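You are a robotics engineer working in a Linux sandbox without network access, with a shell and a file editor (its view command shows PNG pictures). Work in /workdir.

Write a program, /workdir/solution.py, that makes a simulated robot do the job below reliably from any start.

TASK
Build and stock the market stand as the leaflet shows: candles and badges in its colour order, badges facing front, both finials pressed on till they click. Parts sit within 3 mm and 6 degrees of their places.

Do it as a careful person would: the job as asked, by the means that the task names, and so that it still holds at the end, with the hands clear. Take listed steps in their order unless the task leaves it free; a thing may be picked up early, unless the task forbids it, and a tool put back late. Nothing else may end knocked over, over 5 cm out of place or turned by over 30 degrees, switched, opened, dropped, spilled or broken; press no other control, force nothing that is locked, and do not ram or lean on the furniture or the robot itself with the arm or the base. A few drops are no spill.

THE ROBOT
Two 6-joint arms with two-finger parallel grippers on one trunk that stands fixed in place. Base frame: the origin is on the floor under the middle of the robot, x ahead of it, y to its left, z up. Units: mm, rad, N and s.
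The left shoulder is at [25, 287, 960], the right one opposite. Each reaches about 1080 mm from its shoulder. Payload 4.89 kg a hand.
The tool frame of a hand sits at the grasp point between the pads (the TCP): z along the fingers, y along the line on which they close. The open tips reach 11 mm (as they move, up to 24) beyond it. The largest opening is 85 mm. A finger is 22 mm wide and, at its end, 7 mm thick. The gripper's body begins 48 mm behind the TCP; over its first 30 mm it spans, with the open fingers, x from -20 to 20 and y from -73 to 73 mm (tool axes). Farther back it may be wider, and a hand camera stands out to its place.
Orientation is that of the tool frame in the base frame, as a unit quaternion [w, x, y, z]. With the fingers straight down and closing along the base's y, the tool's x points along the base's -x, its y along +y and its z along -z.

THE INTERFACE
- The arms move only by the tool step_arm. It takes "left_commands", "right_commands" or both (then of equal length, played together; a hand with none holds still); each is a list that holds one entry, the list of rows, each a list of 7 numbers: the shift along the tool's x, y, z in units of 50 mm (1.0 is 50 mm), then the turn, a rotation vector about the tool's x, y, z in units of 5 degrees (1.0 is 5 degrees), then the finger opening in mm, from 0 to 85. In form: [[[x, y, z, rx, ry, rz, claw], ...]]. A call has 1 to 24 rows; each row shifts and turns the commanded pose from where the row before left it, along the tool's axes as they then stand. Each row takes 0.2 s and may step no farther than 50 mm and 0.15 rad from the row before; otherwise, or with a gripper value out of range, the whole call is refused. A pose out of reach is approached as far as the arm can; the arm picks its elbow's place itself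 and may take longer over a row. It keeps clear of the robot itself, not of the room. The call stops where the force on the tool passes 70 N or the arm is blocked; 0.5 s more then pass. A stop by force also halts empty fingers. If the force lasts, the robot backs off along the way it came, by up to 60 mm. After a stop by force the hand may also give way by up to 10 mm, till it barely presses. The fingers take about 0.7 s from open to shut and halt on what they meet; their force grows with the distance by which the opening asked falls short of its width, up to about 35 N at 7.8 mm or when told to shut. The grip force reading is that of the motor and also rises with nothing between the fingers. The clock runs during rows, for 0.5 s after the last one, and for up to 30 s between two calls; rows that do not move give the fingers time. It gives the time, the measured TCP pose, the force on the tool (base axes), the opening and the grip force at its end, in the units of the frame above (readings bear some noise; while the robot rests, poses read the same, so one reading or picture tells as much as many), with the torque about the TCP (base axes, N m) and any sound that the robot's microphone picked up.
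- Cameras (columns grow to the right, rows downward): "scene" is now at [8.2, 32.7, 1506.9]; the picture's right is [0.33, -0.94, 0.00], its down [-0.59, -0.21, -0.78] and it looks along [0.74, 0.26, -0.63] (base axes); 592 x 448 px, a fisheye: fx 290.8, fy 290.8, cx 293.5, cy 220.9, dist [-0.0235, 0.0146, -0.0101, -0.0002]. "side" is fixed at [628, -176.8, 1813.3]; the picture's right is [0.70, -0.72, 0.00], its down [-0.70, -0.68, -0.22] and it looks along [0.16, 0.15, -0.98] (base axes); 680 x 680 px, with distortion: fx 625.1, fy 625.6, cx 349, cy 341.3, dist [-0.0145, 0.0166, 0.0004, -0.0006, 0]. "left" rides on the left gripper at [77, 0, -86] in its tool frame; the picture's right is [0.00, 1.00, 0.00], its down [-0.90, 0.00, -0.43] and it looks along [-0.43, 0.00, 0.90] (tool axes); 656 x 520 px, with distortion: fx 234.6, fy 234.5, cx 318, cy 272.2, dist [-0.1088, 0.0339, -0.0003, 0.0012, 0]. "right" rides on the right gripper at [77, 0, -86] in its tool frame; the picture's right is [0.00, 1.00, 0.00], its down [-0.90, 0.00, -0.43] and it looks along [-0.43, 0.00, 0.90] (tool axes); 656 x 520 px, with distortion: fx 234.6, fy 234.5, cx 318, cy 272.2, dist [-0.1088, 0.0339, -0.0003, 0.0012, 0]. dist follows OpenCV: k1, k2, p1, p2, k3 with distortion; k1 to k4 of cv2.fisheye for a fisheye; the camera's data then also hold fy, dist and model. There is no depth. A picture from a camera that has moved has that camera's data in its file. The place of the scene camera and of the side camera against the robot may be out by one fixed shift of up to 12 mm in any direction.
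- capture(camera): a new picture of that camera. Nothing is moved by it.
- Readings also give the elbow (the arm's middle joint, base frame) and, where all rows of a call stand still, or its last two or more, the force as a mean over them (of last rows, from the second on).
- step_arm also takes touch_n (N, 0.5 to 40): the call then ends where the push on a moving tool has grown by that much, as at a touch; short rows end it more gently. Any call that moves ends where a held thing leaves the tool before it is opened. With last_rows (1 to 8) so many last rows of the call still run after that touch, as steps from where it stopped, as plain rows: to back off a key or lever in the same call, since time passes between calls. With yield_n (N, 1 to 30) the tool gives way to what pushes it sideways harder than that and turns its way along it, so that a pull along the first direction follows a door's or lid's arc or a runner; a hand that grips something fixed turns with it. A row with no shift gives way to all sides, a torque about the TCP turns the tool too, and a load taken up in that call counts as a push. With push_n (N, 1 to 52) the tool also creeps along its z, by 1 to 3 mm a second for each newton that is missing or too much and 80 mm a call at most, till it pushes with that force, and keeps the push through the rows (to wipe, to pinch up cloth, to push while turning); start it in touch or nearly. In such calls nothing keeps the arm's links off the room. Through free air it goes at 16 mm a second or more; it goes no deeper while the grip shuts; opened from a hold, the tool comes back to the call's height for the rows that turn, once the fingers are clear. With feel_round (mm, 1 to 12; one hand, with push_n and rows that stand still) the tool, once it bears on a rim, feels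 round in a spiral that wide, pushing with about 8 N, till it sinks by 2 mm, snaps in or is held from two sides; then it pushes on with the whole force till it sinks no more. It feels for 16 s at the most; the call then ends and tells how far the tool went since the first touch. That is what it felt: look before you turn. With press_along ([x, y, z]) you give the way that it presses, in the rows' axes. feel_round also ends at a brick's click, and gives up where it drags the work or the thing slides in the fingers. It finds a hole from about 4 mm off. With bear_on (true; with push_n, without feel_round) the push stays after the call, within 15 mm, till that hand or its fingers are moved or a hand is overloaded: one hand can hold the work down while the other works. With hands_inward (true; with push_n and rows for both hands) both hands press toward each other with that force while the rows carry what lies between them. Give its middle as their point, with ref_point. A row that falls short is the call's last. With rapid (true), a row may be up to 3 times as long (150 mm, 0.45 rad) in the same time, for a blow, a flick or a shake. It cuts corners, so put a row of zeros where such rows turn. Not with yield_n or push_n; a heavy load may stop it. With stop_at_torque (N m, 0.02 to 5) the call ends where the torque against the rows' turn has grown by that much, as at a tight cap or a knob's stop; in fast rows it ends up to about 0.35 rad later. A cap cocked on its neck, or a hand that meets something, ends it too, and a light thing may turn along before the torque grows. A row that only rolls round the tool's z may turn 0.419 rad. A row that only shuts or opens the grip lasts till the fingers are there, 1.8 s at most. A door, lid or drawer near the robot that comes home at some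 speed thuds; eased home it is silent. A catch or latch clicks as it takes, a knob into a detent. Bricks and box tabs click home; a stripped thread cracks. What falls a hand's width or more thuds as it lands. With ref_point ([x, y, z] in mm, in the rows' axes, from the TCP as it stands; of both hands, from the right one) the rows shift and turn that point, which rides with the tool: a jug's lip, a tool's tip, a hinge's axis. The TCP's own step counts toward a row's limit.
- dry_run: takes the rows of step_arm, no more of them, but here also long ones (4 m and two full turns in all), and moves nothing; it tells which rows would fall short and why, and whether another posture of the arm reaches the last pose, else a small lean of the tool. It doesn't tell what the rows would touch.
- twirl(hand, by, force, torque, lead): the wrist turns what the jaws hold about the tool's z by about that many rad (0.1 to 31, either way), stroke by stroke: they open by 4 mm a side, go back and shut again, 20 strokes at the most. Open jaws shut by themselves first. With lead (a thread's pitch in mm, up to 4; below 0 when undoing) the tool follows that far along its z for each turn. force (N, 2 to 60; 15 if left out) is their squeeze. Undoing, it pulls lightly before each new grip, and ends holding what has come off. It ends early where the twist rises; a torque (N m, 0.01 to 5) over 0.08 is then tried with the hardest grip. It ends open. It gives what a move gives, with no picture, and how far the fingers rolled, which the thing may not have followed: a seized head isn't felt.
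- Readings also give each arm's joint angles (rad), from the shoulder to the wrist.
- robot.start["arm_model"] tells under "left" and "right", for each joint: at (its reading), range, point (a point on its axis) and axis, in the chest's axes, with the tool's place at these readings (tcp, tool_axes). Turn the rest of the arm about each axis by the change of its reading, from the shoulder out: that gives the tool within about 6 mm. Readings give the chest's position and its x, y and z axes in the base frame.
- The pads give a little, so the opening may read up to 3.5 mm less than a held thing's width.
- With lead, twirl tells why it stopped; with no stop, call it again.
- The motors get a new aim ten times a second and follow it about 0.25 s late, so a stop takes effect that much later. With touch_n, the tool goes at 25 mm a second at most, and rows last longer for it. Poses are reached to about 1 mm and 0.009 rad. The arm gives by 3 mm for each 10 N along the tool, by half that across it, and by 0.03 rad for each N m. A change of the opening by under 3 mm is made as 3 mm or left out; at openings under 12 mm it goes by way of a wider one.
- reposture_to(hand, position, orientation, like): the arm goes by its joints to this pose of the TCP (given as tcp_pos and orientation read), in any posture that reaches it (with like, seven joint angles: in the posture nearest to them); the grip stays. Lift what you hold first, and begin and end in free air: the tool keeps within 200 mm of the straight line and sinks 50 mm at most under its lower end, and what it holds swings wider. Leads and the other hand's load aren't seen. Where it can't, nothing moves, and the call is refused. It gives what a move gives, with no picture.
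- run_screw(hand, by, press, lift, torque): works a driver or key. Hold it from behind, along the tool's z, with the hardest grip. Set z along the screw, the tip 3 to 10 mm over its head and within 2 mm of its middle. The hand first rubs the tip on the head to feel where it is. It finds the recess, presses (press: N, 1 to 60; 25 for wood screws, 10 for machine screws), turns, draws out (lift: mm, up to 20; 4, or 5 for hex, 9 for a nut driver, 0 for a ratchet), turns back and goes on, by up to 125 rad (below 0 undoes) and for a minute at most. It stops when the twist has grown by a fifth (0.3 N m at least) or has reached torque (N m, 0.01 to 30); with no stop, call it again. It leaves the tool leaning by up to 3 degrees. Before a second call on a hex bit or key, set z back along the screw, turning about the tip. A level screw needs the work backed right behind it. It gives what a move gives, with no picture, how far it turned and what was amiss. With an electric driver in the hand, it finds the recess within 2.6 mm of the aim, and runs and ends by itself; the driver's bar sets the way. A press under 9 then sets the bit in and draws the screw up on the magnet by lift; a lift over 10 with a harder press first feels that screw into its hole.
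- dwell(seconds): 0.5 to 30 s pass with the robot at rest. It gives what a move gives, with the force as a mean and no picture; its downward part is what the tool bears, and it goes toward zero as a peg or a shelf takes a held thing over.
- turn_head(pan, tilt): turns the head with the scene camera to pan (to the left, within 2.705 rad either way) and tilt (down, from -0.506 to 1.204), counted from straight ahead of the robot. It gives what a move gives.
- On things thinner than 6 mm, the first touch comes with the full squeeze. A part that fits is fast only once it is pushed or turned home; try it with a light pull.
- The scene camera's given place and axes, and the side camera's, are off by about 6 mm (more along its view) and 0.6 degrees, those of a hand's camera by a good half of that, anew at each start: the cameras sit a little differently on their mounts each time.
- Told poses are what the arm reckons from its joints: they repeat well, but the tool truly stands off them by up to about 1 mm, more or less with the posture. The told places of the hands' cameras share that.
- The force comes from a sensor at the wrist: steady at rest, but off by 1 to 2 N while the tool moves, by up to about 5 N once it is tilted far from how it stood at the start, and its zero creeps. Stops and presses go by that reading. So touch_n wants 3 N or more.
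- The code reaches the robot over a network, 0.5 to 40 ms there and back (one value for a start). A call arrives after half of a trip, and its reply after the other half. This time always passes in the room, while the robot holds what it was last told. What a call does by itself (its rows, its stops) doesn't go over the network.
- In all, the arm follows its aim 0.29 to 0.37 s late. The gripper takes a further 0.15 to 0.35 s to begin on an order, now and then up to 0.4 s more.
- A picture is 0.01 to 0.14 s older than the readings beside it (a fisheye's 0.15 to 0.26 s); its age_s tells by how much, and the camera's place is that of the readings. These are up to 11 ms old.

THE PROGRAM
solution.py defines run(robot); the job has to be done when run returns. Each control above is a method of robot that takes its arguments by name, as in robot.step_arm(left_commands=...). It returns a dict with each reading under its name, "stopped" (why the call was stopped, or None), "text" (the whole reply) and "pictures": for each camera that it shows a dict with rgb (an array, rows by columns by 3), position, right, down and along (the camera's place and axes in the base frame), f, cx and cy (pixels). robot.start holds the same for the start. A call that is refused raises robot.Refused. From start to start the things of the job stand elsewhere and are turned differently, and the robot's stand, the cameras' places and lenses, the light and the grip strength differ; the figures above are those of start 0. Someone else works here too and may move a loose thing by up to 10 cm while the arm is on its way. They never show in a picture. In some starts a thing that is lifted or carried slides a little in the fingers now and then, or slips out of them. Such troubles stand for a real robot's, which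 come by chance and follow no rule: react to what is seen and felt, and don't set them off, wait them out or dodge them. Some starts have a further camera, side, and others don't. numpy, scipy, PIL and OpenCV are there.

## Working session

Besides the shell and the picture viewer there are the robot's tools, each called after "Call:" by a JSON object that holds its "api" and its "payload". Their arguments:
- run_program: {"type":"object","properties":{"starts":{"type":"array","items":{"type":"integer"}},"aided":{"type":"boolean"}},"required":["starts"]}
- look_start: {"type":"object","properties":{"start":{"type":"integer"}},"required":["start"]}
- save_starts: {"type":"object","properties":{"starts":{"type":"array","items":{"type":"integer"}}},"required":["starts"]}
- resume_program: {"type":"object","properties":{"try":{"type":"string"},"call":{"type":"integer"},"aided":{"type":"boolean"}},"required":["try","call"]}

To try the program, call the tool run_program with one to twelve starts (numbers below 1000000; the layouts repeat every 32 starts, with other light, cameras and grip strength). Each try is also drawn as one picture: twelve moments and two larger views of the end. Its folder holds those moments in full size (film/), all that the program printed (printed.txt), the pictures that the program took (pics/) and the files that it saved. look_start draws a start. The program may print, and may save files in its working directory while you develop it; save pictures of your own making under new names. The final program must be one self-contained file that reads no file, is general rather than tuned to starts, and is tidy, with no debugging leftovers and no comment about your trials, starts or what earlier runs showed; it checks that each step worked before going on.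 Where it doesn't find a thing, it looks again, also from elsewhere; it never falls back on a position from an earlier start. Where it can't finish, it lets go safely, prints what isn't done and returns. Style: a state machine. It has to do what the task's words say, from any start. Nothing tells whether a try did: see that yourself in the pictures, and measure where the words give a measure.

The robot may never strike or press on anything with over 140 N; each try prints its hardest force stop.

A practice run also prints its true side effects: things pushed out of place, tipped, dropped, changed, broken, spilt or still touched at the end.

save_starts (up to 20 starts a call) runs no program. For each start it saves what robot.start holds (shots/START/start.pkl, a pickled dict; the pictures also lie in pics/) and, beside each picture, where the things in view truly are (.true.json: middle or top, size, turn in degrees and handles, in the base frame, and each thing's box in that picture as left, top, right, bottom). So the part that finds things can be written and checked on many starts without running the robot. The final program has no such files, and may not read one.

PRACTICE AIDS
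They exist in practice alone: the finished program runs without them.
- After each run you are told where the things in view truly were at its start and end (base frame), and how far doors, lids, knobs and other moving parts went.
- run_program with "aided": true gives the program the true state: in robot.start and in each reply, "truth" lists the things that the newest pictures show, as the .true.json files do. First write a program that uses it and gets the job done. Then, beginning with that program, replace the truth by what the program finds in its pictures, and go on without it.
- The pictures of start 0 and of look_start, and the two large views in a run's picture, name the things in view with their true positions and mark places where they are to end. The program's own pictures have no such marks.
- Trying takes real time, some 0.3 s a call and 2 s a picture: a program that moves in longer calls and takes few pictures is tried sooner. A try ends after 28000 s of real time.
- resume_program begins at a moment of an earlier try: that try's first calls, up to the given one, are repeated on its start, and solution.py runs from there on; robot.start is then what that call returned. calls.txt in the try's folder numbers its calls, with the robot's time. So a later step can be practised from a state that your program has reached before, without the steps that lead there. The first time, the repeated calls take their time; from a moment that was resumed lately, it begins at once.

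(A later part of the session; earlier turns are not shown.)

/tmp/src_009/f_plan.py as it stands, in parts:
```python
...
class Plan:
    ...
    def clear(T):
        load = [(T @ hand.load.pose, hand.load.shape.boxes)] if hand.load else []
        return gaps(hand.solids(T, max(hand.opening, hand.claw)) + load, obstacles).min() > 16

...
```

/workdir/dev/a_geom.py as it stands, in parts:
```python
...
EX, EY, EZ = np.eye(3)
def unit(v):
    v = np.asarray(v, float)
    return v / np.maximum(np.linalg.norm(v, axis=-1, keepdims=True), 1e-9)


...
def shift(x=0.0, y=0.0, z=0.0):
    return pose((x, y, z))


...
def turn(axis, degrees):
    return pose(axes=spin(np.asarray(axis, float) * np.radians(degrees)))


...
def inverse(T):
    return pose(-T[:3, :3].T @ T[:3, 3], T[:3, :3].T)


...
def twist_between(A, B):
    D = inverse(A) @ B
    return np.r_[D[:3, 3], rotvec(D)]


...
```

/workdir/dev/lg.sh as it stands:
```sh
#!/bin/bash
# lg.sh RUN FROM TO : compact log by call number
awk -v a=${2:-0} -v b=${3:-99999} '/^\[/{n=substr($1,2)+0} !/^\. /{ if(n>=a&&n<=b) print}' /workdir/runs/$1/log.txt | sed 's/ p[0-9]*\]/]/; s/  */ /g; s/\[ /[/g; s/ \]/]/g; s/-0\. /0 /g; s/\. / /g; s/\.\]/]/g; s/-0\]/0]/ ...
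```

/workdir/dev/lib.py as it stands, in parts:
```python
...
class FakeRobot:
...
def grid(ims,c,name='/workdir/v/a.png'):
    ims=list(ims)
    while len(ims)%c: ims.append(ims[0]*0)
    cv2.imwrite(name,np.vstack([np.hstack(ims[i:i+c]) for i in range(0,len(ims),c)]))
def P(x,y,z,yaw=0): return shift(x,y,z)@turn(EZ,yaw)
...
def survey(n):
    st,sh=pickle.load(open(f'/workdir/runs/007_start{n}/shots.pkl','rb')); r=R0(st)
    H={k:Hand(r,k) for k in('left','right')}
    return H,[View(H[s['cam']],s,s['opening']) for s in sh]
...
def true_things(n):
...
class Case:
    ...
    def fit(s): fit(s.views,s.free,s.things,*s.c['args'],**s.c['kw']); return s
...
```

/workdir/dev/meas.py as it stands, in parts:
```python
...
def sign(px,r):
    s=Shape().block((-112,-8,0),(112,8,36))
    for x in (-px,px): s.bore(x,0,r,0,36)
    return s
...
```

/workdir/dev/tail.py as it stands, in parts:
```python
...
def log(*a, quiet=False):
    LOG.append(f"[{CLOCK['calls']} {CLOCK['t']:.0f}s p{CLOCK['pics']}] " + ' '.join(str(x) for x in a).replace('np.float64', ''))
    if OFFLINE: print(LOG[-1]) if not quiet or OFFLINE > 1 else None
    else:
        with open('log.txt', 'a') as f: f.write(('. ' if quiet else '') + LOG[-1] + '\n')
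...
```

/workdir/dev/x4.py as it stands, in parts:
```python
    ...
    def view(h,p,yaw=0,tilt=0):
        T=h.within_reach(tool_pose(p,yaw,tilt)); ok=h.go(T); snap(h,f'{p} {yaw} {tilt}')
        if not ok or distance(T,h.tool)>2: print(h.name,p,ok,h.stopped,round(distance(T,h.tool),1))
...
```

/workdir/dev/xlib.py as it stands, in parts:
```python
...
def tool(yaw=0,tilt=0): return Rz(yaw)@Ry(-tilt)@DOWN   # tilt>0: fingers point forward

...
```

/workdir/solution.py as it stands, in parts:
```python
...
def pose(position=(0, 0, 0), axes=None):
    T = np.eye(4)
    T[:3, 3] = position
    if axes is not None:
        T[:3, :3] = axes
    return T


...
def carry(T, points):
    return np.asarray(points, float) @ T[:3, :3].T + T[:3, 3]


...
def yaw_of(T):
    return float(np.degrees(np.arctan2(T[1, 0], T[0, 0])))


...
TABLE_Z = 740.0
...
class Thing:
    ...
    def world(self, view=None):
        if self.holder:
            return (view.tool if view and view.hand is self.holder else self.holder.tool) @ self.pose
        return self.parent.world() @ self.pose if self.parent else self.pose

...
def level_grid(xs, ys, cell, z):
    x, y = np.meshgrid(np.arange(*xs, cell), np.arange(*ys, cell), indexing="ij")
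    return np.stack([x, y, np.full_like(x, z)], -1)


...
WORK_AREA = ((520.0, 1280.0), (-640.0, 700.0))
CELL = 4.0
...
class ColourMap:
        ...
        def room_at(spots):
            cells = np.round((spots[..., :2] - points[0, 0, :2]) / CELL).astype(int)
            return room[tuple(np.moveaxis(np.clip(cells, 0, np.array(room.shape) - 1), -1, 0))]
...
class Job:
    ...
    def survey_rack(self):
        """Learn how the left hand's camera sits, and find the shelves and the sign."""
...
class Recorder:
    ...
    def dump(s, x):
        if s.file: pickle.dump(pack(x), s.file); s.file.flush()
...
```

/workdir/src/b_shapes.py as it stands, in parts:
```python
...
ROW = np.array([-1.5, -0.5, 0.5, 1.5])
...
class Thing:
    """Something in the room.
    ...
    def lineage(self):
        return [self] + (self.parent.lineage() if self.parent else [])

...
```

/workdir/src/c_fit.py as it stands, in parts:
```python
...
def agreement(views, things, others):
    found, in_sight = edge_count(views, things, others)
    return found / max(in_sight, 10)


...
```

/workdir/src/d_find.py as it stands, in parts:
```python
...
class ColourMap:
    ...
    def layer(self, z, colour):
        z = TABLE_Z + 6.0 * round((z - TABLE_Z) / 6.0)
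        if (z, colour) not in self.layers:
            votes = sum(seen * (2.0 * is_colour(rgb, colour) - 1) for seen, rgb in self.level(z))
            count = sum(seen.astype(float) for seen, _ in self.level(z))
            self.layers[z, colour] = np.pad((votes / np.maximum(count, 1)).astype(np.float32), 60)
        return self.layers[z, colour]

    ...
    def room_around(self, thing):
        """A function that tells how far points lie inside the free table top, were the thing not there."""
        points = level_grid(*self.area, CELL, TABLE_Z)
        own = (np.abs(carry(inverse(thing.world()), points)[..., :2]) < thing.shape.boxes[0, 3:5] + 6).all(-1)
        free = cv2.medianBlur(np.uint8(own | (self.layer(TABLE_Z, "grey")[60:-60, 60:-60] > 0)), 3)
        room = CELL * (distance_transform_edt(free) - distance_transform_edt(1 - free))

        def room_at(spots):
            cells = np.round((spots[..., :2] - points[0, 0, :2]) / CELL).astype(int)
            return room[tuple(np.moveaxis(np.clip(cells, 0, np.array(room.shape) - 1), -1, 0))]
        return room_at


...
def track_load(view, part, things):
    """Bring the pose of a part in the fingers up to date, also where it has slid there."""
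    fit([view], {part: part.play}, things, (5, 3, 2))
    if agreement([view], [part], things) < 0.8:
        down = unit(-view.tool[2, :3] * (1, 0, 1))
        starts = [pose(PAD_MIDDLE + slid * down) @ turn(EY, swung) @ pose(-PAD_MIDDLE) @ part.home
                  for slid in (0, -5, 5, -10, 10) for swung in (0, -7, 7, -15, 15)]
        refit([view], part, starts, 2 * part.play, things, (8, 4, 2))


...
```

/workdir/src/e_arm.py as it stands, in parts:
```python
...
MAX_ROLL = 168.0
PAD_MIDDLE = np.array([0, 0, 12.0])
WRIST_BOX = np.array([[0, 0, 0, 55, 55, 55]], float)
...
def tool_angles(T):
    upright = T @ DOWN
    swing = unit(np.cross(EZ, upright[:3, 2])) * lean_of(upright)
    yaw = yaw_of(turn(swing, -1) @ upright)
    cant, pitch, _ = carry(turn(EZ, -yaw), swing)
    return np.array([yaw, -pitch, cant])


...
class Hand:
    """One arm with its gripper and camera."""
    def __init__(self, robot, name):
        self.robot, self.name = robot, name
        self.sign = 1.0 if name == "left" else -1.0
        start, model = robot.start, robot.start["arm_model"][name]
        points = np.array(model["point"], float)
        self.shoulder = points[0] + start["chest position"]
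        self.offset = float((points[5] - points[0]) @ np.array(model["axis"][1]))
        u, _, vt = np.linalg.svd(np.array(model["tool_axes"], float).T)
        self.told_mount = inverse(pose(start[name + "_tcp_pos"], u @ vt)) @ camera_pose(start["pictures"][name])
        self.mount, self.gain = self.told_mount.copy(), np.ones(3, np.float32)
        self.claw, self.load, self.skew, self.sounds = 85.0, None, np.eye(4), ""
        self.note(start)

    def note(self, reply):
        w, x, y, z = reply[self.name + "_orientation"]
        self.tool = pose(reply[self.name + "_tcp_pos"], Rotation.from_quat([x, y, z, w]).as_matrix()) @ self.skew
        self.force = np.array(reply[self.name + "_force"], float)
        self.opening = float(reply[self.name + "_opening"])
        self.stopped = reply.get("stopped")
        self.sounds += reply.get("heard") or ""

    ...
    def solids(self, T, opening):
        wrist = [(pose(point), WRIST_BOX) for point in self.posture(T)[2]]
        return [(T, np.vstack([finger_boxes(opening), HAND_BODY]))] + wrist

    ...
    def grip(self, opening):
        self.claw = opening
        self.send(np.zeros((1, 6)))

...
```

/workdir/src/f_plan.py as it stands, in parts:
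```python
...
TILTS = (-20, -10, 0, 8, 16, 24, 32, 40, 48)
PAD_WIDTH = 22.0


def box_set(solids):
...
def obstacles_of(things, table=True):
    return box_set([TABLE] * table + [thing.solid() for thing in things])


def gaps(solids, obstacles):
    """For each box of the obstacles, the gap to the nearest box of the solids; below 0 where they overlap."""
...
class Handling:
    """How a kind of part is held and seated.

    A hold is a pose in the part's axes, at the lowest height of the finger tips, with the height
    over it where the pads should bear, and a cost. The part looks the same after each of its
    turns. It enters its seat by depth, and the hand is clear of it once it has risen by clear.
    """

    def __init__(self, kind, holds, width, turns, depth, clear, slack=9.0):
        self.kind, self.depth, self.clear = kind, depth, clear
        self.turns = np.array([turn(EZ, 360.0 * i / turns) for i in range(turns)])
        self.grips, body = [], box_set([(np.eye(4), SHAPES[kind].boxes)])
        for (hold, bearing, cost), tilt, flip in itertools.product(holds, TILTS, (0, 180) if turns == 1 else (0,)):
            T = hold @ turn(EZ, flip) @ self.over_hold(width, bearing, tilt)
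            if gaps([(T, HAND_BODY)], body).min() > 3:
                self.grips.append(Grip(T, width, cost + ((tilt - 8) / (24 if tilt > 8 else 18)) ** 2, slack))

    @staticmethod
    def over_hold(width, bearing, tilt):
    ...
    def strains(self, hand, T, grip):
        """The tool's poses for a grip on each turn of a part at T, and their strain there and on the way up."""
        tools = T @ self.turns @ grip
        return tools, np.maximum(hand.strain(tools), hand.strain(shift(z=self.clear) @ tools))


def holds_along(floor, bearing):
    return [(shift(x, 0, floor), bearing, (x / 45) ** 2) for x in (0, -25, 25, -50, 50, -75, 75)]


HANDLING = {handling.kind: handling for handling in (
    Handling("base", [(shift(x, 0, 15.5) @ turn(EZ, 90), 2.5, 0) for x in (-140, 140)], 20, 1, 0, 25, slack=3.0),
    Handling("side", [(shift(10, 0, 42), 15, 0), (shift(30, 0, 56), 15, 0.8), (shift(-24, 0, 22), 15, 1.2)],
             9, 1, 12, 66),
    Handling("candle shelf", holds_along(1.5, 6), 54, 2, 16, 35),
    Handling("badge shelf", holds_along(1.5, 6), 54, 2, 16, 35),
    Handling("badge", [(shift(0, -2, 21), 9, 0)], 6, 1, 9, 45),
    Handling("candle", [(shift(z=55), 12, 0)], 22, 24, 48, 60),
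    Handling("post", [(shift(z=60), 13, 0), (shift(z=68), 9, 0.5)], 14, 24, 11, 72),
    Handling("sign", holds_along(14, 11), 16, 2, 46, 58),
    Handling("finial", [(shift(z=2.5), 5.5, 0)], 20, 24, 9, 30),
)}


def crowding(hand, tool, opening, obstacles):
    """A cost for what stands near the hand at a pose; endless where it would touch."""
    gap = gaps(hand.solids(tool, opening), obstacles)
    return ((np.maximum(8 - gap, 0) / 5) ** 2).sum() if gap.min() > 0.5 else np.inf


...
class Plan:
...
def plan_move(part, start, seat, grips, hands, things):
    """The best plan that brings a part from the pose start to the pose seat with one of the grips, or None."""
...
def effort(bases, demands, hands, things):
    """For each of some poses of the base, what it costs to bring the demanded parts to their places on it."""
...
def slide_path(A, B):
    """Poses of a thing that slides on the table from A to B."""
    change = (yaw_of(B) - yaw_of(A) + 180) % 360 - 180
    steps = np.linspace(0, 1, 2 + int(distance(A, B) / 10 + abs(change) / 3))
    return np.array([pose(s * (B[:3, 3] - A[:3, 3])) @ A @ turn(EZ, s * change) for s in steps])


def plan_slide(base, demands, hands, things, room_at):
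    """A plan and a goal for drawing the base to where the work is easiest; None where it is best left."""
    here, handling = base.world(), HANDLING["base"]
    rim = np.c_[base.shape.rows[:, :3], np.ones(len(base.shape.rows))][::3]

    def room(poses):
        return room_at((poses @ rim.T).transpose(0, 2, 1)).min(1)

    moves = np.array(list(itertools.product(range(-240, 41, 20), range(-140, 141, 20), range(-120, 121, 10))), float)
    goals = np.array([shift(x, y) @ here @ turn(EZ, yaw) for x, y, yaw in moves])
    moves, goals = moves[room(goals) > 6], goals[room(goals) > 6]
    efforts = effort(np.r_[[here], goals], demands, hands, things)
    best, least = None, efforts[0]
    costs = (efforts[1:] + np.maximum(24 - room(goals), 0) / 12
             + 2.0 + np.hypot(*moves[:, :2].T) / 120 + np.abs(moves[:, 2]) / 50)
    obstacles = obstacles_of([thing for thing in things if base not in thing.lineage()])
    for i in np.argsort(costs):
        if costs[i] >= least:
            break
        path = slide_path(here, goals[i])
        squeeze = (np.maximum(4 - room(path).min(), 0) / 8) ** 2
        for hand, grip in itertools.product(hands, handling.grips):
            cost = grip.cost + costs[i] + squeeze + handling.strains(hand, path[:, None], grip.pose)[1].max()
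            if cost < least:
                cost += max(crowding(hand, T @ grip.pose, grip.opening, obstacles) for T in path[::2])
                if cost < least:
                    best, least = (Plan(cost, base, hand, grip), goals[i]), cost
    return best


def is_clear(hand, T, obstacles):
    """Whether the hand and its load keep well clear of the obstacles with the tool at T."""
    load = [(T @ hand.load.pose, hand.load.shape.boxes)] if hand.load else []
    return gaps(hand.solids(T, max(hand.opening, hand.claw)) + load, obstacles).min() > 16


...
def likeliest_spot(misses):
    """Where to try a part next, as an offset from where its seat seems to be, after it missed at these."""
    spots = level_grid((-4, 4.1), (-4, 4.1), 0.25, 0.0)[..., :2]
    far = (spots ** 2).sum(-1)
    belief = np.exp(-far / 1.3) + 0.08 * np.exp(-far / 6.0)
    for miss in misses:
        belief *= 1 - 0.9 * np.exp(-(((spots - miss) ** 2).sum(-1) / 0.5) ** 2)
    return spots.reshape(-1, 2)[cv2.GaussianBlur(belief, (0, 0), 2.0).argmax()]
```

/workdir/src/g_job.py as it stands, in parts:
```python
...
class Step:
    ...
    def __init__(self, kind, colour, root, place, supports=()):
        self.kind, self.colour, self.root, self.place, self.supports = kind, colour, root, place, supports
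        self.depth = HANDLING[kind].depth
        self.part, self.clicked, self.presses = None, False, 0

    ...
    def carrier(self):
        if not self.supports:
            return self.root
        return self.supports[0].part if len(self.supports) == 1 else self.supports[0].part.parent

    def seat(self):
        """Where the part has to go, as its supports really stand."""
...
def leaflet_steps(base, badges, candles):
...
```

View /workdir/runs/010_start104/film.png

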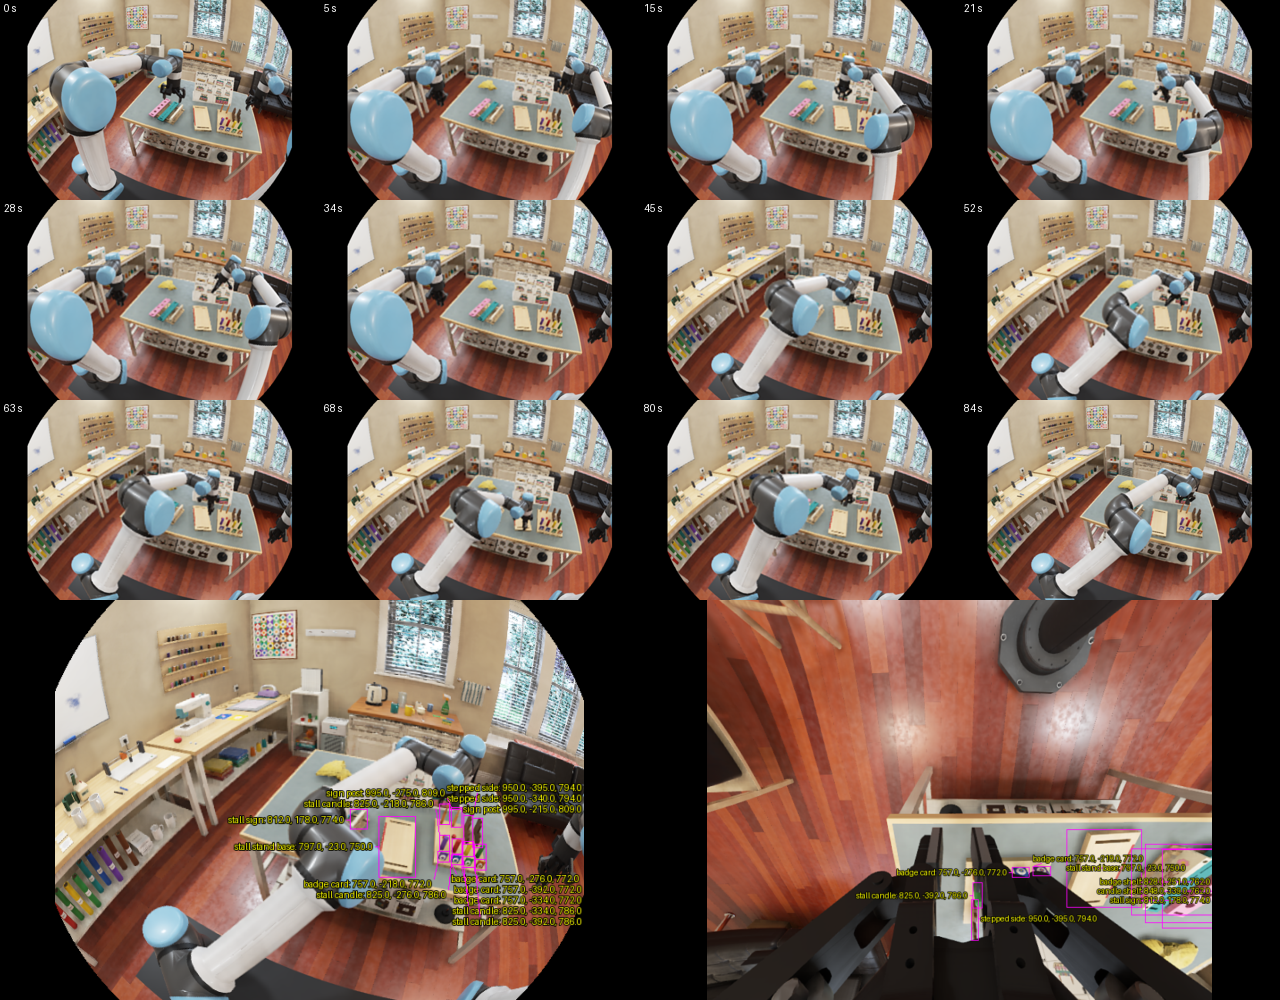

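```bash
cd /workdir; cat > /tmp/t3.py <<'E'
exec(open('/workdir/dev/lib.py').read())
s=''
for n in range(32):
    t=true_things(n); f=lambda k:f"({t[k].pose[0,3]:.0f},{t[k].pose[1,3]:.0f},{yaw_of(t[k].pose):.0f})"
    print(n,'base',f('base'),'tray',f('tray'),'sign',f('sign'),round(t['sign'].tilt))
E
python /tmp/t3.py
cat > /tmp/t4.py <<'E'
exec(open('/workdir/dev/lib.py').read())
ims=[]
for run in sys.argv[1:]:
    G={'__name__':'sol'}; exec(compile(open(f'/workdir/runs/{run}/solution.py').read(),'sol','exec'),G)
    G['OFFLINE']=1; G['log']=lambda *a,**k:None; G['print']=lambda *a,**k:None
    job=G['Job'](G['Recorder'](None,G['load_record'](run)))
    job.survey(); job.survey_rack()
    pts=level_grid(*WORK_AREA,CELL,TABLE_Z); r=job.room_at(pts)
    pickle.dump(([(t.kind,t.colour,t.world()) for t in job.things],r),open(f'/tmp/room_{run}.pkl','wb'))
    im=cv2.applyColorMap(np.uint8(np.clip(r*4+128*(r>0),0,255)),cv2.COLORMAP_VIRIDIS)
    for t in job.things:
        if t.kind in('base','tray','sign','badge shelf','candle shelf'):
            c=carry(t.world(),t.shape.corners[[0,2,6,4]]); cv2.polylines(im,[np.int32(np.c_[(c[:,1]+640)/4,(c[:,0]-520)/4])],True,(0,0,255))
    ims.append(cv2.resize(im[::-1,::-1][30:,20:-20],None,fx=2,fy=2,interpolation=cv2.INTER_NEAREST))
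grid(ims,2)
E
python /tmp/t4.py 010_start104 010_start102
```

```text
0 base (776,-14,99) tray (880,-305,-90) sign (846,201,-1) 0
1 base (716,-5,88) tray (818,-307,-90) sign (682,201,-179) 7
2 base (724,1,67) tray (841,-313,-90) sign (759,210,179) 4
3 base (795,60,43) tray (824,-263,-94) sign (804,259,0) 0
4 base (810,-5,22) tray (870,-311,-89) sign (735,213,-7) 7
5 base (799,-80,-159) tray (833,-363,-94) sign (804,156,-1) 0
6 base (827,196,0) tray (880,-155,-90) sign (838,345,175) 0
7 base (760,-7,19) tray (819,-311,-88) sign (787,214,-6) 0
8 base (857,-39,-167) tray (880,-305,-90) sign (812,178,-13) 0
9 base (722,106,170) tray (821,-265,-93) sign (793,274,-6) 0
10 base (787,27,29) tray (830,-255,-90) sign (801,252,1) 0
11 base (816,48,-73) tray (830,-255,-90) sign (800,265,0) 0
12 base (772,105,-121) tray (830,-205,-90) sign (693,316,7) 8
13 base (792,0,-136) tray (830,-305,-90) sign (800,215,0) 0
14 base (860,89,7) tray (913,-259,-90) sign (836,238,179) 4
15 base (856,24,174) tray (880,-255,-90) sign (828,229,-17) 10
16 base (822,105,178) tray (880,-155,-90) sign (850,365,0) 0
17 base (772,-6,-12) tray (831,-310,-91) sign (744,187,-24) 0
18 base (850,18,141) tray (880,-305,-90) sign (769,222,-173) 5
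19 base (781,-76,-162) tray (830,-355,-90) sign (792,126,-7) 0
20 base (800,26,-30) tray (880,-255,-90) sign (850,265,0) 0
21 base (771,77,-19) tray (843,-257,-89) sign (800,265,0) 0
22 base (754,40,2) tray (810,-261,-91) sign (800,254,-1) 0
23 base (792,-112,9) tray (827,-366,-92) sign (800,165,0) 0
24 base (752,61,167) tray (830,-205,-90) sign (757,287,-18) 0
25 base (738,121,142) tray (830,-205,-90) sign (800,315,0) 0
26 base (891,49,-172) tray (915,-262,-91) sign (859,233,-174) 4
27 base (800,53,172) tray (838,-209,-90) sign (781,282,20) 0
28 base (872,49,105) tray (880,-255,-90) sign (850,265,0) 0
29 base (818,33,176) tray (884,-312,-93) sign (850,215,0) 0
30 base (796,119,37) tray (812,-216,-93) sign (800,315,0) 0
31 base (740,55,-139) tray (830,-255,-90) sign (794,256,-1) 0
```

View /workdir/v/a.png

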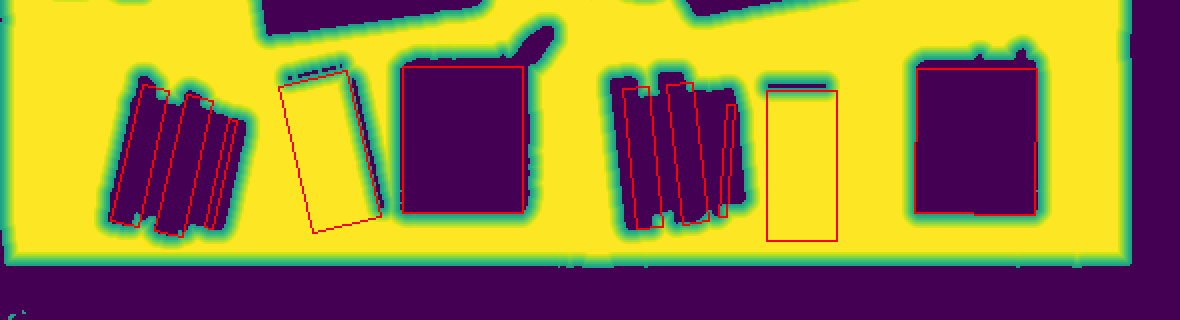

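```bash
cd /workdir; cat > /tmp/t5.py <<'E'
import re,glob,collections,numpy as np
num=lambda s:[float(x) for x in re.findall(r'-?\d+\.?\d*',s)]
D=collections.defaultdict(list)
for f in sorted(glob.glob('/workdir/runs/010*/log.txt')):
    g=None
    for l in open(f):
        l=re.sub(r'^(\. )?\[(\d+) \S+ \S+\] ','',l.strip())
        if l.startswith('=='): kind=l.split()[2]+(l.split()[3] if 'shelf' in l else '')
        if l.startswith('grasp'): g=num(l)[3]
        if l.startswith('draw') and g is not None:
            v=num(l); D[kind].append((round(v[3]+g,1),int(v[0]))); g=None
for k,v in D.items(): print(k,sorted(v))
E
python /tmp/t5.py; bash dev/lg.sh 010_start107 1030 1200 | cut -c1-150
```

```text
side [(-2.0, 17), (-1.8, 17), (-1.6, 17), (-1.6, 18), (-1.4, 17), (-1.4, 18), (-1.4, 18), (-1.2, 17), (-1.2, 17), (-1.1, 17), (-1.1, 17), (-1.1, 17), (-1.1, 17), (-1.0, 17), (-0.8, 17), (-0.7, 17), (-0.7, 17), (-0.7, 18), (-0.6, 17), (-0.6, 17), (-0.6, 18), (-0.5, 18)]
candleshelf [(-2.5, 17), (-2.4, 17), (-2.1, 18), (-1.8, 17), (-1.8, 18), (-1.3, 18), (-1.2, 17), (-1.2, 18), (-1.1, 17), (-1.1, 18), (-0.6, 18)]
badgeshelf [(-2.2, 17), (-1.9, 17), (-1.5, 17), (-1.2, 18), (-1.1, 17), (-1.0, 17)]
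badge [(-1.2, 17), (-1.0, 17), (-0.9, 18), (-0.8, 18), (-0.8, 18), (-0.7, 17), (-0.7, 17), (-0.6, 17), (-0.6, 17), (-0.5, 17), (-0.5, 18), (-0.5, 18), (-0.5, 18), (-0.5, 18), (-0.4, 17), (-0.4, 18), (-0.3, 17), (-0.3, 17), (-0.3, 18), (-0.2, 17), (-0.2, 18), (-0.2, 18), (-0.1, 18)]
candle [(-1.4, 18), (-1.3, 17), (-1.3, 18), (-1.2, 17), (-1.1, 18), (-1.0, 18), (-0.9, 17), (-0.9, 18), (-0.8, 17), (-0.8, 18), (-0.7, 18), (-0.4, 17), (-0.1, 18)]
post [(-1.0, 18), (-0.6, 18)]
sign [(-0.4, 17)]
finial [(-0.3, 17)]
[1030 1329s] verify [-0.2 -0.2 -0.2 -0.5 -0.1 0] (22, 24) 1.0
[1030 1329s] == amber post right [0 24 0] 0.5
[1040 1344s] grasp 13.9 [-0.1 0.4 -0.1] [0.1 -0.3 0.1]
[1045 1352s] sight part [1.1 -0.1 -0.7 -0.3 0.1 0] (61, 64) root [0 -0.4 -0.2] 0.82
[1049 1355s] sight part [-0.4 0.2 -0.2 0.1 0.4 0] (63, 64) root [-0.4 0 0] 0.84
[1053 1360s] sink 9 [0.5 0.3 10.9] TOUCH [0.6 0 1.3]
[1054 1360s] sight part [-0.1 0.1 0 0.1 0 0] (59, 64) root [0 -0.1 0] 0.82
[1054 1360s] gauge -0.1 [0.9 0.1 11] (61, 65)
[1057 1365s] sink 9 [-1 0.3 -0.4] [-0.2 -0.4 8.8]
[1058 1365s] sight part [0.3 -0.1 -0.3 -0.1 0.2 0] (53, 53) root [0.2 0.2 0] 0.8
[1058 1365s] settle [1.1 0.1 -0.9 -0.1 0.3 0.4]
[1061 1369s] verify [-0.3 0.2 -0.3 0.4 0.1 0] (118, 124) 1.0
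[1061 1369s] == amber post right [0 16 0] 0.2
[1071 1382s] grasp 13.9 [0 0 0.1] [-0.3 0.5 -0.3]
[1075 1388s] sight part [1.3 0.7 -0.7 0.3 -0.1 0] (56, 61) root [-0.4 0.3 0.1] 0.72
[1078 1392s] sight part [-1.6 0.1 0.9 0.1 0.3 0] (52, 59) root [0 -0.1 0] 0.79
[1080 1397s] sink 9 [-0.6 -0.2 1] TOUCH [0.5 -0.3 1.3]
[1081 1397s] sight part [0.1 0 0.4 -0.1 -0.2 0] (46, 48) root [0 -0.1 0] 0.77
[1081 1397s] settle [0 0.1 1.4 -0.1 -0.2 0.2]
[1084 1400s] verify [-0.2 0.1 -0.3 0.3 0.1 0] (120, 127) 1.0
[1084 1400s] == cream sign left [0 8 0] 0.4
[1096 1417s] grasp 16.0 [0 -0.2 0.1] [0 1 0.4]
[1101 1425s] sight part [0 0.4 0.3 0 0.1 -0.1] (50, 50) root [1.6 -0.1 0] 0.71
[1105 1434s] sink 9 [0 -0.4 0.1] [-0.7 0.7 7.1]
[1106 1434s] sight part [0 0 0 0 -0.1 0] (50, 50) root [0 -0.6 -0.1] 0.71
[1106 1434s] settle [0.5 -0.1 0.4 0.2 -0.1 0.3]
[1109 1438s] verify [0.1 0.5 0.3 0.2 0.5 -0.2] (131, 133) 1.0
[1109 1438s] == red finial right [0 24 0] 2.3
[1121 1456s] grasp 19.2 [0 0.3 0.4] [0.2 -0.4 0]
[1126 1464s] sight part [-0.8 0.2 3.1 0.4 -14.8 0.1] (25, 30) root [-0.8 -0.1 0] 0.88
[1129 1469s] sink 9 [-0.3 0.8 4.1] TOUCH [-0.2 -0.5 2]
[1130 1469s] sight part [0.7 0.2 -0.4 0.1 -1.1 0] (26, 29) root [0 0.1 0.1] 0.88
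[1130 1469s] gauge -5.6 [-0.4 -0.8 3.4] (26, 29)
[1132 1473s] sink 9 [-0.8 0.2 3.6] TOUCH [0.3 -0.7 1.7]
[1133 1474s] sink 16 [0.4 0.4 1.9] [-0.4 0.1 13.3]
[1134 1474s] sight part [0.3 -0.1 0.7 0 0 0] (26, 29) root [0.2 0.2 0] 0.87
[1134 1474s] settle [-0.2 -0.1 2.4 -0.1 -1.1 0.3]
[1137 1478s] verify [-0.3 0.8 0 0.4 -0.1 0] (48, 51) 1.0
[1145 1492s] on top left [-15 0 0] [0.3 0.1 -1.2] [-0.2 0 0.2]
[1146 1494s] > heard: snap
[1146 1494s] press 28 [-1.1 0.3 0.5] [-1.3 0.3 23.2]
[1149 1496s] verify [0.3 0 -0.8 0.7 -0.2 0] (51, 51) 1.0
[1149 1496s] == red finial right [0 16 0] 1.6
[1157 1508s] TROUBLE descend the finial is not where it was
[1163 1516s] again base [767.8 53.6 740] -72.7 [-0.1 0.1 0 0 0 0] 1 0.74
[1166 1520s] again tray [829.2 -255.6 740] -90.2 [0.3 0 0 0 0 0] 1 1.0
[1176 1532s] search [859.9 -225.7 755.3] [(0.0), (0.0), (0.0), (0.0)]
```

```bash
cd /workdir; grep -E "finial" runs/010_start107/log.txt | head -3; python -c "
import cv2
im=cv2.imread('runs/010_start107/film.png'); cv2.imwrite('v/a.png',cv2.resize(im[600:,700:1220],None,fx=2,fy=2,interpolation=cv2.INTER_CUBIC))"; grep -h " finial 1\| finial 0" runs/010*/log.txt runs/009*/log.txt | awk '{$1="";$2="";$3="";print}' | paste - - | cut -c1-100
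```

```text
[22 26s p7] finial 1.0 [-30.  30.  16.]
[22 26s p7] finial 1.0 [-90.   29.9  16. ]
[1109 1438s p194] == red finial right [ 0. 24.  0.] 2.3
   finial 1.0 [-29.7 30.3 16. ]	   finial 1.0 [-101.6 43.1 16. ]
   finial 1.0 [-31.9 28. 16. ]	   finial 1.0 [-89.1 44.3 16. ]
   finial 1.0 [-30.2 29.8 16. ]	   finial 1.0 [-90.2 29.5 16. ]
   finial 1.0 [-89.2 28.6 16. ]	   finial 1.0 [-29.1 30.9 16. ]
   finial 1.0 [-78. 10. 16.]	   finial 1.0 [-30. 30. 16.]
   finial 1.0 [-31.5 28.4 16. ]	   finial 1.0 [-87.6 29.6 16. ]
   finial 1.0 [-30. 30. 16.]	   finial 1.0 [-82. 34.1 16. ]
   finial 1.0 [-30. 30. 16.]	   finial 1.0 [-90. 29.9 16. ]
   finial 1.0 [-30.1 29.9 16. ]	   finial 1.0 [-90.1 29.8 16. ]
   finial 1.0 [-30. 30. 16.]	   finial 1.0 [-90. 30. 16.]
   finial 1.0 [-30.2 29.8 16. ]	   finial 1.0 [-90.2 29.3 16. ]
   finial 1.0 [-30. 30. 16.]	   finial 1.0 [-90. 29.9 16. ]
   finial 1.0 [-30. 30. 16.]	   finial 1.0 [-90. 29.9 16. ]
   finial 1.0 [-30. 30. 16.]	   finial 1.0 [-90. 29.9 16. ]
   finial 1.0 [-30.8 29.2 16. ]	   finial 1.0 [-90.8 27.6 16. ]
   finial 1.0 [-102.4 15.5 16. ]	   finial 1.0 [-30.7 29.3 16. ]
   finial 1.0 [-31.8 28. 16. ]	   finial 1.0 [-89. 44.4 16. ]
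   finial 1.0 [-31.5 28.4 16. ]	   finial 1.0 [-87.6 29.5 16. ]
```

View /workdir/v/a.png

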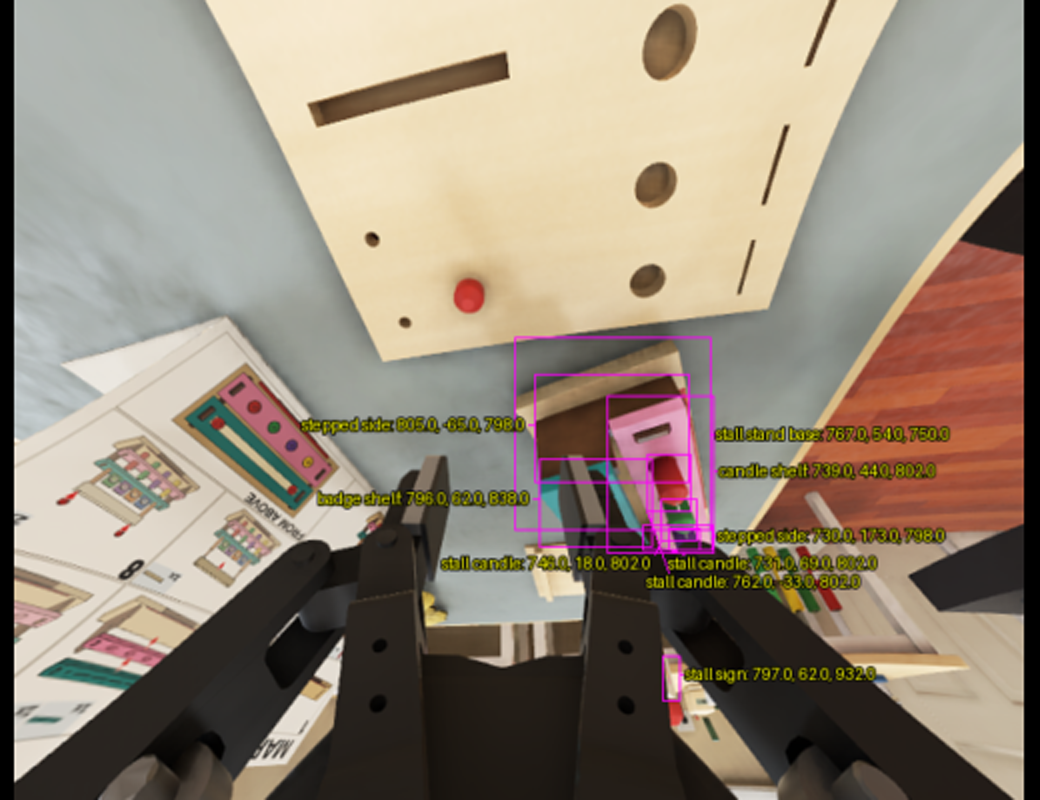

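```bash
cd /workdir; cp -r src /tmp/src_010; python - <<'E'
import re
def sub(f,a,b,n=1):
    s=open(f).read(); assert s.count(a)>=1,(f,a); open(f,'w').write(s.replace(a,b,n))
F='src/d_find.py'
sub(F,'''        free = cv2.medianBlur(np.uint8(own | (self.layer(TABLE_Z, "grey")[60:-60, 60:-60] > 0)), 3)
''','''        free = np.uint8(own | (self.layer(TABLE_Z, "grey")[60:-60, 60:-60] > 0))
        free = cv2.medianBlur(cv2.morphologyEx(free, cv2.MORPH_CLOSE, np.ones((3, 3), np.uint8)), 3)
''')
sub(F,'''    """Bring the pose of a part in the fingers up to date, also where it has slid there."""
    fit([view], {part: part.play}, things, (5, 3, 2))
    if agreement([view], [part], things) < 0.8:
        down = unit(-view.tool[2, :3] * (1, 0, 1))
        starts = [pose(PAD_MIDDLE + slid * down) @ turn(EY, swung) @ pose(-PAD_MIDDLE) @ part.home
                  for slid in (0, -5, 5, -10, 10) for swung in (0, -7, 7, -15, 15)]
''','''    """Bring the pose of a part in the fingers up to date. Only a wide one shows clearly that it has slid there."""
    fit([view], {part: part.play}, things, (5, 3, 2))
    if np.ptp(part.shape.corners[:, 0]) > 100 and agreement([view], [part], things) < 0.8:
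        down = unit(-view.tool[2, :3] * (1, 0, 1))
        starts = [pose(PAD_MIDDLE + slid * down) @ turn(EY, swung) @ pose(-PAD_MIDDLE) @ part.home
                  for slid in (0, 7, 14, 22, -6) for swung in (0, -7, 7, -15, 15)]
''')
F='src/e_arm.py'
sub(F,'''        self.note(start)
''','''        self.note(start)
        self.free_force = self.force        # the last reading with nothing touched
''')
sub(F,"PAD_MIDDLE =","STIFFNESS = 3.3                 # N for each mm that the arm gives\nPAD_MIDDLE =")
F='src/f_plan.py'
sub(F,'''PAD_WIDTH = 22.0
''','''PAD_WIDTH = 22.0
SAG = 30.0                      # how far a part may slide down in the fingers unseen
''')
sub(F,'''    turns. It enters its seat by depth, and the hand is clear of it once it has risen by clear.
    """

    def __init__(self, kind, holds, width, turns, depth, clear, slack=9.0):
        self.kind, self.depth, self.clear = kind, depth, clear
''','''    turns. It may land on ledges at some heights over its seat; the first is the rim, on which
    it rests squarely when shifted by beside. The hand is clear of it once it has risen by clear.
    """

    def __init__(self, kind, holds, width, turns, ledges, beside, clear, slack=9.0):
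        self.kind, self.ledges, self.beside, self.clear = kind, ledges, beside, clear
''')
s=open(F).read()
a=s.index('HANDLING = {'); b=s.index('def crowding')
s=s[:a]+'''HANDLING = {handling.kind: handling for handling in (
    Handling("base", [(shift(x, 0, 15.5) @ turn(EZ, 90), 2.5, 0) for x in (-140, 140)], 20, 1, (), None, 25, slack=3.0),
    Handling("side", [(shift(10, 0, 42), 15, 0), (shift(30, 0, 56), 15, 0.8), (shift(-24, 0, 22), 15, 1.2)],
             9, 1, (12,), (0, 5.5), 66),
    Handling("candle shelf", holds_along(1.5, 6), 54, 2, (16,), (5, 0), 35),
    Handling("badge shelf", holds_along(1.5, 6), 54, 2, (16,), (5, 0), 35),
    Handling("badge", [(shift(0, -2, 21), 9, 0)], 6, 1, (9,), (0, 3.5), 45),
    Handling("candle", [(shift(z=55), 12, 0)], 22, 24, (48,), (0, 4.5), 60),
    Handling("post", [(shift(z=60), 13, 0), (shift(z=68), 9, 0.5)], 14, 24, (11,), (0, 4.5), 72),
    Handling("sign", holds_along(14, 11), 16, 2, (46, 37), (0, 4.5), 58),
    Handling("finial", [(shift(z=2.5), 5.5, 0)], 20, 24, (9,), None, 30),
)}


'''+s[b:]
open(F,'w').write(s)
sub(F,'''def plan_slide(''','''def wrench_on(path, end):
    """How hard the table's friction twists the grip at x = end along a slide, as a share of the most it can."""
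    spread = 140.0              # of the friction round the middle of the base
    x, y, _, _, _, yaw = np.array([twist_between(A, B) for A, B in zip(path, path[1:])]).T
    twist = np.abs(spread ** 2 * yaw - end * y) / np.sqrt(x ** 2 + y ** 2 + (spread * yaw) ** 2 + 1e-9)
    return twist.max() / np.hypot(spread, end)


def plan_slide(''')
sub(F,"+ 2.0 + np.hypot(*moves[:, :2].T) / 120","+ 4.0 + np.hypot(*moves[:, :2].T) / 120")
sub(F,'''        squeeze = (np.maximum(4 - room(path).min(), 0) / 8) ** 2
''','''        squeeze = (np.maximum(4 - room(path).min(), 0) / 8) ** 2
        wrench = {end: 5 * wrench_on(path, 140 * end) ** 4 for end in (-1, 1)}
''')
sub(F,'''            cost = grip.cost + costs[i] + squeeze + handling.strains(hand, path[:, None], grip.pose)[1].max()
''','''            cost = grip.cost + costs[i] + squeeze + wrench[np.sign(grip.pose[0, 3])]
            cost += handling.strains(hand, path[:, None], grip.pose)[1].max()
''')
sub(F,'''    load = [(T @ hand.load.pose, hand.load.shape.boxes)] if hand.load else []
''','''    load = [(shift(z=-sag) @ T @ hand.load.pose, hand.load.shape.boxes) for sag in (0, SAG - 17) if hand.load]
''')
sub(F,'''    """Where to try a part next, as an offset from where its seat seems to be, after it missed at these."""
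    spots = level_grid((-4, 4.1), (-4, 4.1), 0.25, 0.0)[..., :2]
    far = (spots ** 2).sum(-1)
''','''    """Where to try a part next, as an offset from where its seat seems to be, after it missed at these.

    The camera is less sure along its line of sight, which is x, than across it.
    """
    spots = level_grid((-4, 4.1), (-4, 4.1), 0.25, 0.0)[..., :2]
    far = (spots ** 2 * (0.65, 1.3)).sum(-1)
''')
E
cat > dev/t_all.py <<'E'
# offline: every layout with a made-up room map, ideal slides, then every step planned
exec(open('/workdir/dev/lib.py').read())
log=lambda *a,**k:None
def scene(n):
    t=true_things(n); H=[Hand(FakeRobot(n),k) for k in('left','right')]
    B,Tr=t['base'],t['tray']; parts=[]
    def add(k,c,T): p=Thing(k,c,T); p.seat(Tr.pose@T,Tr); parts.append(p)
    for x in(35,90): add('side','brown',shift(x,70,4)@turn(EZ,90))
    for x in(-90,-30): add('post','amber',shift(x,115,5)); add('finial','red',shift(x,30,16))
    for c,i in zip(['purple','blue','green','orange'],ROW): add('badge',c,shift(58*i,-120,4))
    for c,i in zip(['purple','red','yellow','green'],ROW): add('candle',c,shift(58*i,-55,4))
    rack=[t[k] for k in('candle shelf','badge shelf','sign')]; parts+=rack
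    L=Thing('leaflet','cream',P(1114,B.pose[1,3]-60,740,-90))
    pts=level_grid(*WORK_AREA,CELL,TABLE_Z); free=(pts[...,0]>634)&(pts[...,0]<1090)
    def out(T,hx,hy): return ~(np.abs(carry(inverse(T),pts)[...,:2])<(hx,hy)).all(-1)
    free&=out(Tr.pose,122,147)&out(t['sign'].pose,114,10)
    for k in('candle shelf','badge shelf'): free&=out(t[k].pose,142,29)
    pk=t['candle shelf'].pose; s=np.sign((inverse(pk)@t['sign'].pose)[1,3])
    free&=out(pk@shift(0,85*s,0),105,118)|~out(B.pose,152,72)
    free=np.uint8(free); room=CELL*(distance_transform_edt(free)-distance_transform_edt(1-free))
    def room_at(spots):
        cells=np.round((spots[...,:2]-pts[0,0,:2])/CELL).astype(int)
        return room[tuple(np.moveaxis(np.clip(cells,0,np.array(room.shape)-1),-1,0))]
    return H,B,Tr,parts,[B,Tr,L]+parts,room_at
if __name__=='__main__':
  for n in map(int,sys.argv[1:]):
    H,B,Tr,parts,things,room_at=scene(n); t0=time.time()
    steps=leaflet_steps(B,['blue','orange','purple','green'],['yellow','purple','green','red'])
    pf=lambda st:[p for p in parts if (p.kind,p.colour)==(st.kind,st.colour) and B not in p.lineage()]
    f=lambda T:f'({T[0,3]:.0f},{T[1,3]:.0f},{yaw_of(T):.0f})'
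    s=f'{n:2d} '+f(B.pose)
    for _ in range(4):
        dem=[(pf(st)[0],st.place) for st in steps if st.kind in('side','badge','finial') and abs(st.place[0,3])>50]
        r=plan_slide(B,dem,H,things,room_at)
        if not r: break
        s+=f'>{f(r[1])}w{wrench_on(slide_path(B.pose,r[1]),140*np.sign(r[0].grip.pose[0,3])):.1f}'; B.pose=r[1]
    s+=' |'
    for st in steps:
        pl=[p for p in(plan_move(p,p.world(),st.seat(),HANDLING[p.kind].grips,H,things) for p in pf(st)) if p]
        if pl: m=min(pl,key=lambda p:p.cost); p=m.part; s+=f' {m.cost:.0f}'
        else: p=pf(st)[0]; s+=' XX'
        p.seat(st.seat(),st.carrier()); st.part=p
    print(s,f'{time.time()-t0:.0f}s',flush=True)
E
sed -i 's/self.depth = HANDLING\[kind\].depth/self.depth = HANDLING[kind].ledges[0]/' src/g_job.py
(python dev/t_all.py $(seq 0 15) > /tmp/o1 2>&1 & python dev/t_all.py $(seq 16 31) > /tmp/o2 2>&1; wait); cat /tmp/o1 /tmp/o2
```

```text
 0 (776,-14,99)>(816,-14,-21)w0.8 | 1 1 0 0 1 2 3 3 0 0 0 0 0 1 0 1 2 2s
 1 (716,-5,88) | 3 1 0 0 1 1 1 1 0 0 0 0 0 0 1 1 1 1s
 2 (724,1,67) | 1 2 0 0 1 1 1 1 0 0 0 0 0 0 1 1 1 1s
 3 (795,60,43)>(815,40,-47)w0.8 | 1 0 0 0 1 5 2 3 0 0 0 0 0 1 0 2 2 2s
 4 (810,-5,22)>(790,-5,-78)w0.8 | 1 0 0 0 1 1 1 1 0 0 0 0 1 0 0 2 1 2s
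 5 (799,-80,-159)>(779,-60,-99)w0.6 | 1 0 0 0 1 1 1 1 0 0 0 0 0 0 1 2 1 2s
 6 (827,196,0)>(807,136,-50)w1.0 | 1 1 0 0 1 4 1 3 0 0 0 0 1 2 0 3 3 1s
 7 (760,-7,19) | 1 XX 0 0 1 1 1 2 0 0 0 1 0 0 0 1 2 2s
 8 (857,-39,-167)>(757,-19,-97)w1.0 | 1 0 0 0 1 1 1 1 0 0 0 0 0 1 1 2 1 1s
 9 (722,106,170) | XX 0 0 1 1 1 1 1 1 0 0 0 0 0 0 2 1 1s
10 (787,27,29)>(787,27,-91)w0.7 | 1 0 0 0 1 1 1 1 0 0 0 0 1 0 0 2 1 2s
11 (816,48,-73) | 1 0 0 1 1 3 2 3 0 0 0 0 1 0 0 2 1 1s
12 (772,105,-121)>(732,105,-91)w0.3 | 1 0 0 1 1 1 1 1 0 0 0 0 1 0 0 2 1 1s
13 (792,0,-136)>(752,0,-96)w0.5 | 1 0 0 0 1 1 1 1 0 0 0 0 0 0 1 2 1 1s
14 (860,89,7)>(800,-51,-3)w0.8 | 1 2 0 0 1 1 1 2 0 0 0 0 1 1 0 1 2 1s
15 (856,24,174)>(736,44,-86)w0.9 | 1 0 0 0 1 1 1 1 0 0 0 0 1 1 0 2 1 1s
16 (822,105,178)>(762,145,-82)w0.9 | 2 0 0 0 1 2 1 1 0 0 0 0 2 1 0 3 1 2s
17 (772,-6,-12) | 1 1 0 0 1 1 1 2 0 0 0 0 0 0 0 1 2 1s
18 (850,18,141)>(770,-2,-99)w0.9 | 1 0 0 1 1 1 1 1 0 0 0 0 0 1 0 2 1 1s
19 (781,-76,-162)>(781,-76,-92)w0.7 | 1 0 0 0 1 1 1 1 0 0 0 0 0 0 1 2 1 1s
20 (800,26,-30) | 1 1 0 1 1 2 2 4 0 0 0 0 0 1 0 1 2 1s
21 (771,77,-19) | 1 1 0 0 1 2 1 4 0 0 0 0 0 1 0 1 3 1s
22 (754,40,2) | 1 2 0 0 1 1 1 2 0 0 0 0 0 0 0 1 2 1s
23 (792,-112,9) | 1 2 1 1 1 1 1 1 0 0 0 0 0 0 0 1 1 1s
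24 (752,61,167) | XX 0 0 0 1 1 1 1 1 0 0 0 0 0 0 2 1 1s
25 (738,121,142) | 3 2 0 0 1 1 1 1 0 0 0 0 0 0 0 1 1 1s
26 (891,49,-172)>(751,29,-82)w1.0 | 1 0 0 0 1 1 1 1 0 0 0 0 1 1 0 2 1 1s
27 (800,53,172) | XX 0 1 0 1 1 1 1 1 0 0 0 1 0 0 2 1 2s
28 (872,49,105)>(732,29,85)w0.9 | 2 4 0 0 1 1 1 1 0 0 0 0 0 1 0 1 1 2s
29 (818,33,176)>(778,-7,-94)w0.8 | 1 0 0 0 1 1 1 1 0 0 0 0 0 1 1 2 1 2s
30 (796,119,37)>(796,99,-53)w0.8 | 1 0 0 0 1 4 1 2 0 0 0 0 1 1 0 2 2 2s
31 (740,55,-139) | XX 0 0 0 1 1 1 1 1 0 0 0 0 0 0 2 1 1s
```

```bash
cd /workdir; cat > /tmp/t6.py <<'E'
__name__='x'
exec(open('/workdir/dev/t_all.py').read())
for n in (7,9,24,27,31):
    H,B,Tr,parts,things,room_at=scene(n); h=HANDLING['side']
    for x in (-125,125):
      for p in parts[:2]:
        S=B.pose@shift(x,0,8)@turn(EZ,90); o=[t for t in things if t is not p]; out=[]
        for g in h.grips:
            a=h.strains(H[1],p.world(),g.pose);b=h.strains(H[1],S,g.pose)
            if np.isfinite(a[1][0]+b[1][0]):
                hit=lambda T:[t.kind for t in o if gaps(H[1].solids(T,18),obstacles_of([t],False)).min()<.5]
                out.append((tool_angles(g.pose)[:2].round().tolist(),round(g.cost+a[1][0]+b[1][0],1),hit(a[0][0]),hit(b[0][0])))
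        print(n,x,S[:2,3].round(),round(yaw_of(S)),len(out),sorted(out,key=lambda o:o[1])[:2], effort(np.array([B.pose]),[(p,shift(x,0,8)@turn(EZ,90))],H,things))
E
python /tmp/t6.py
```

```text
7 -125 [641. -48.] 109 23 [([0.0, 8.0], np.float64(0.1), ['side'], []), ([0.0, 16.0], np.float64(0.2), [], [])] [0.9]
7 -125 [641. -48.] 109 23 [([0.0, 8.0], np.float64(0.1), ['side'], []), ([0.0, -0.0], np.float64(0.3), ['side'], [])] [0.9]
7 125 [878.  34.] 109 0 [] [29.3]
7 125 [878.  34.] 109 0 [] [29.3]
9 -125 [845.  84.] -100 1 [([0.0, -10.0], np.float64(3.9), ['side', 'post'], [])] [29.3]
9 -125 [845.  84.] -100 1 [([0.0, -10.0], np.float64(3.5), ['side'], [])] [29.3]
9 125 [599. 128.] -100 16 [([0.0, 8.0], np.float64(0.3), ['side'], []), ([0.0, -0.0], np.float64(0.5), ['side'], [])] [1.3]
9 125 [599. 128.] -100 16 [([0.0, 8.0], np.float64(0.3), ['side'], []), ([0.0, -0.0], np.float64(0.5), ['side'], [])] [1.3]
24 -125 [874.  33.] -103 0 [] [29.3]
24 -125 [874.  33.] -103 0 [] [29.3]
24 125 [630.  89.] -103 16 [([0.0, 8.0], np.float64(0.3), ['side'], []), ([0.0, 16.0], np.float64(0.4), [], [])] [1.2]
24 125 [630.  89.] -103 16 [([0.0, 8.0], np.float64(0.3), ['side'], []), ([0.0, 16.0], np.float64(0.4), [], [])] [1.2]
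27 -125 [924.  36.] -98 0 [] [29.3]
27 -125 [924.  36.] -98 0 [] [29.3]
27 125 [676.  70.] -98 15 [([0.0, 8.0], np.float64(0.3), ['side'], []), ([0.0, 16.0], np.float64(0.4), [], [])] [1.1]
27 125 [676.  70.] -98 15 [([0.0, 8.0], np.float64(0.3), ['side'], []), ([0.0, 16.0], np.float64(0.4), [], [])] [1.1]
31 -125 [834. 137.] -49 0 [] [29.3]
31 -125 [834. 137.] -49 0 [] [29.3]
31 125 [645. -27.] -49 22 [([0.0, 8.0], np.float64(0.1), ['side'], []), ([0.0, 16.0], np.float64(0.2), [], [])] [0.8]
31 125 [645. -27.] -49 23 [([0.0, 8.0], np.float64(0.1), ['side'], []), ([0.0, 16.0], np.float64(0.2), [], [])] [0.8]
```

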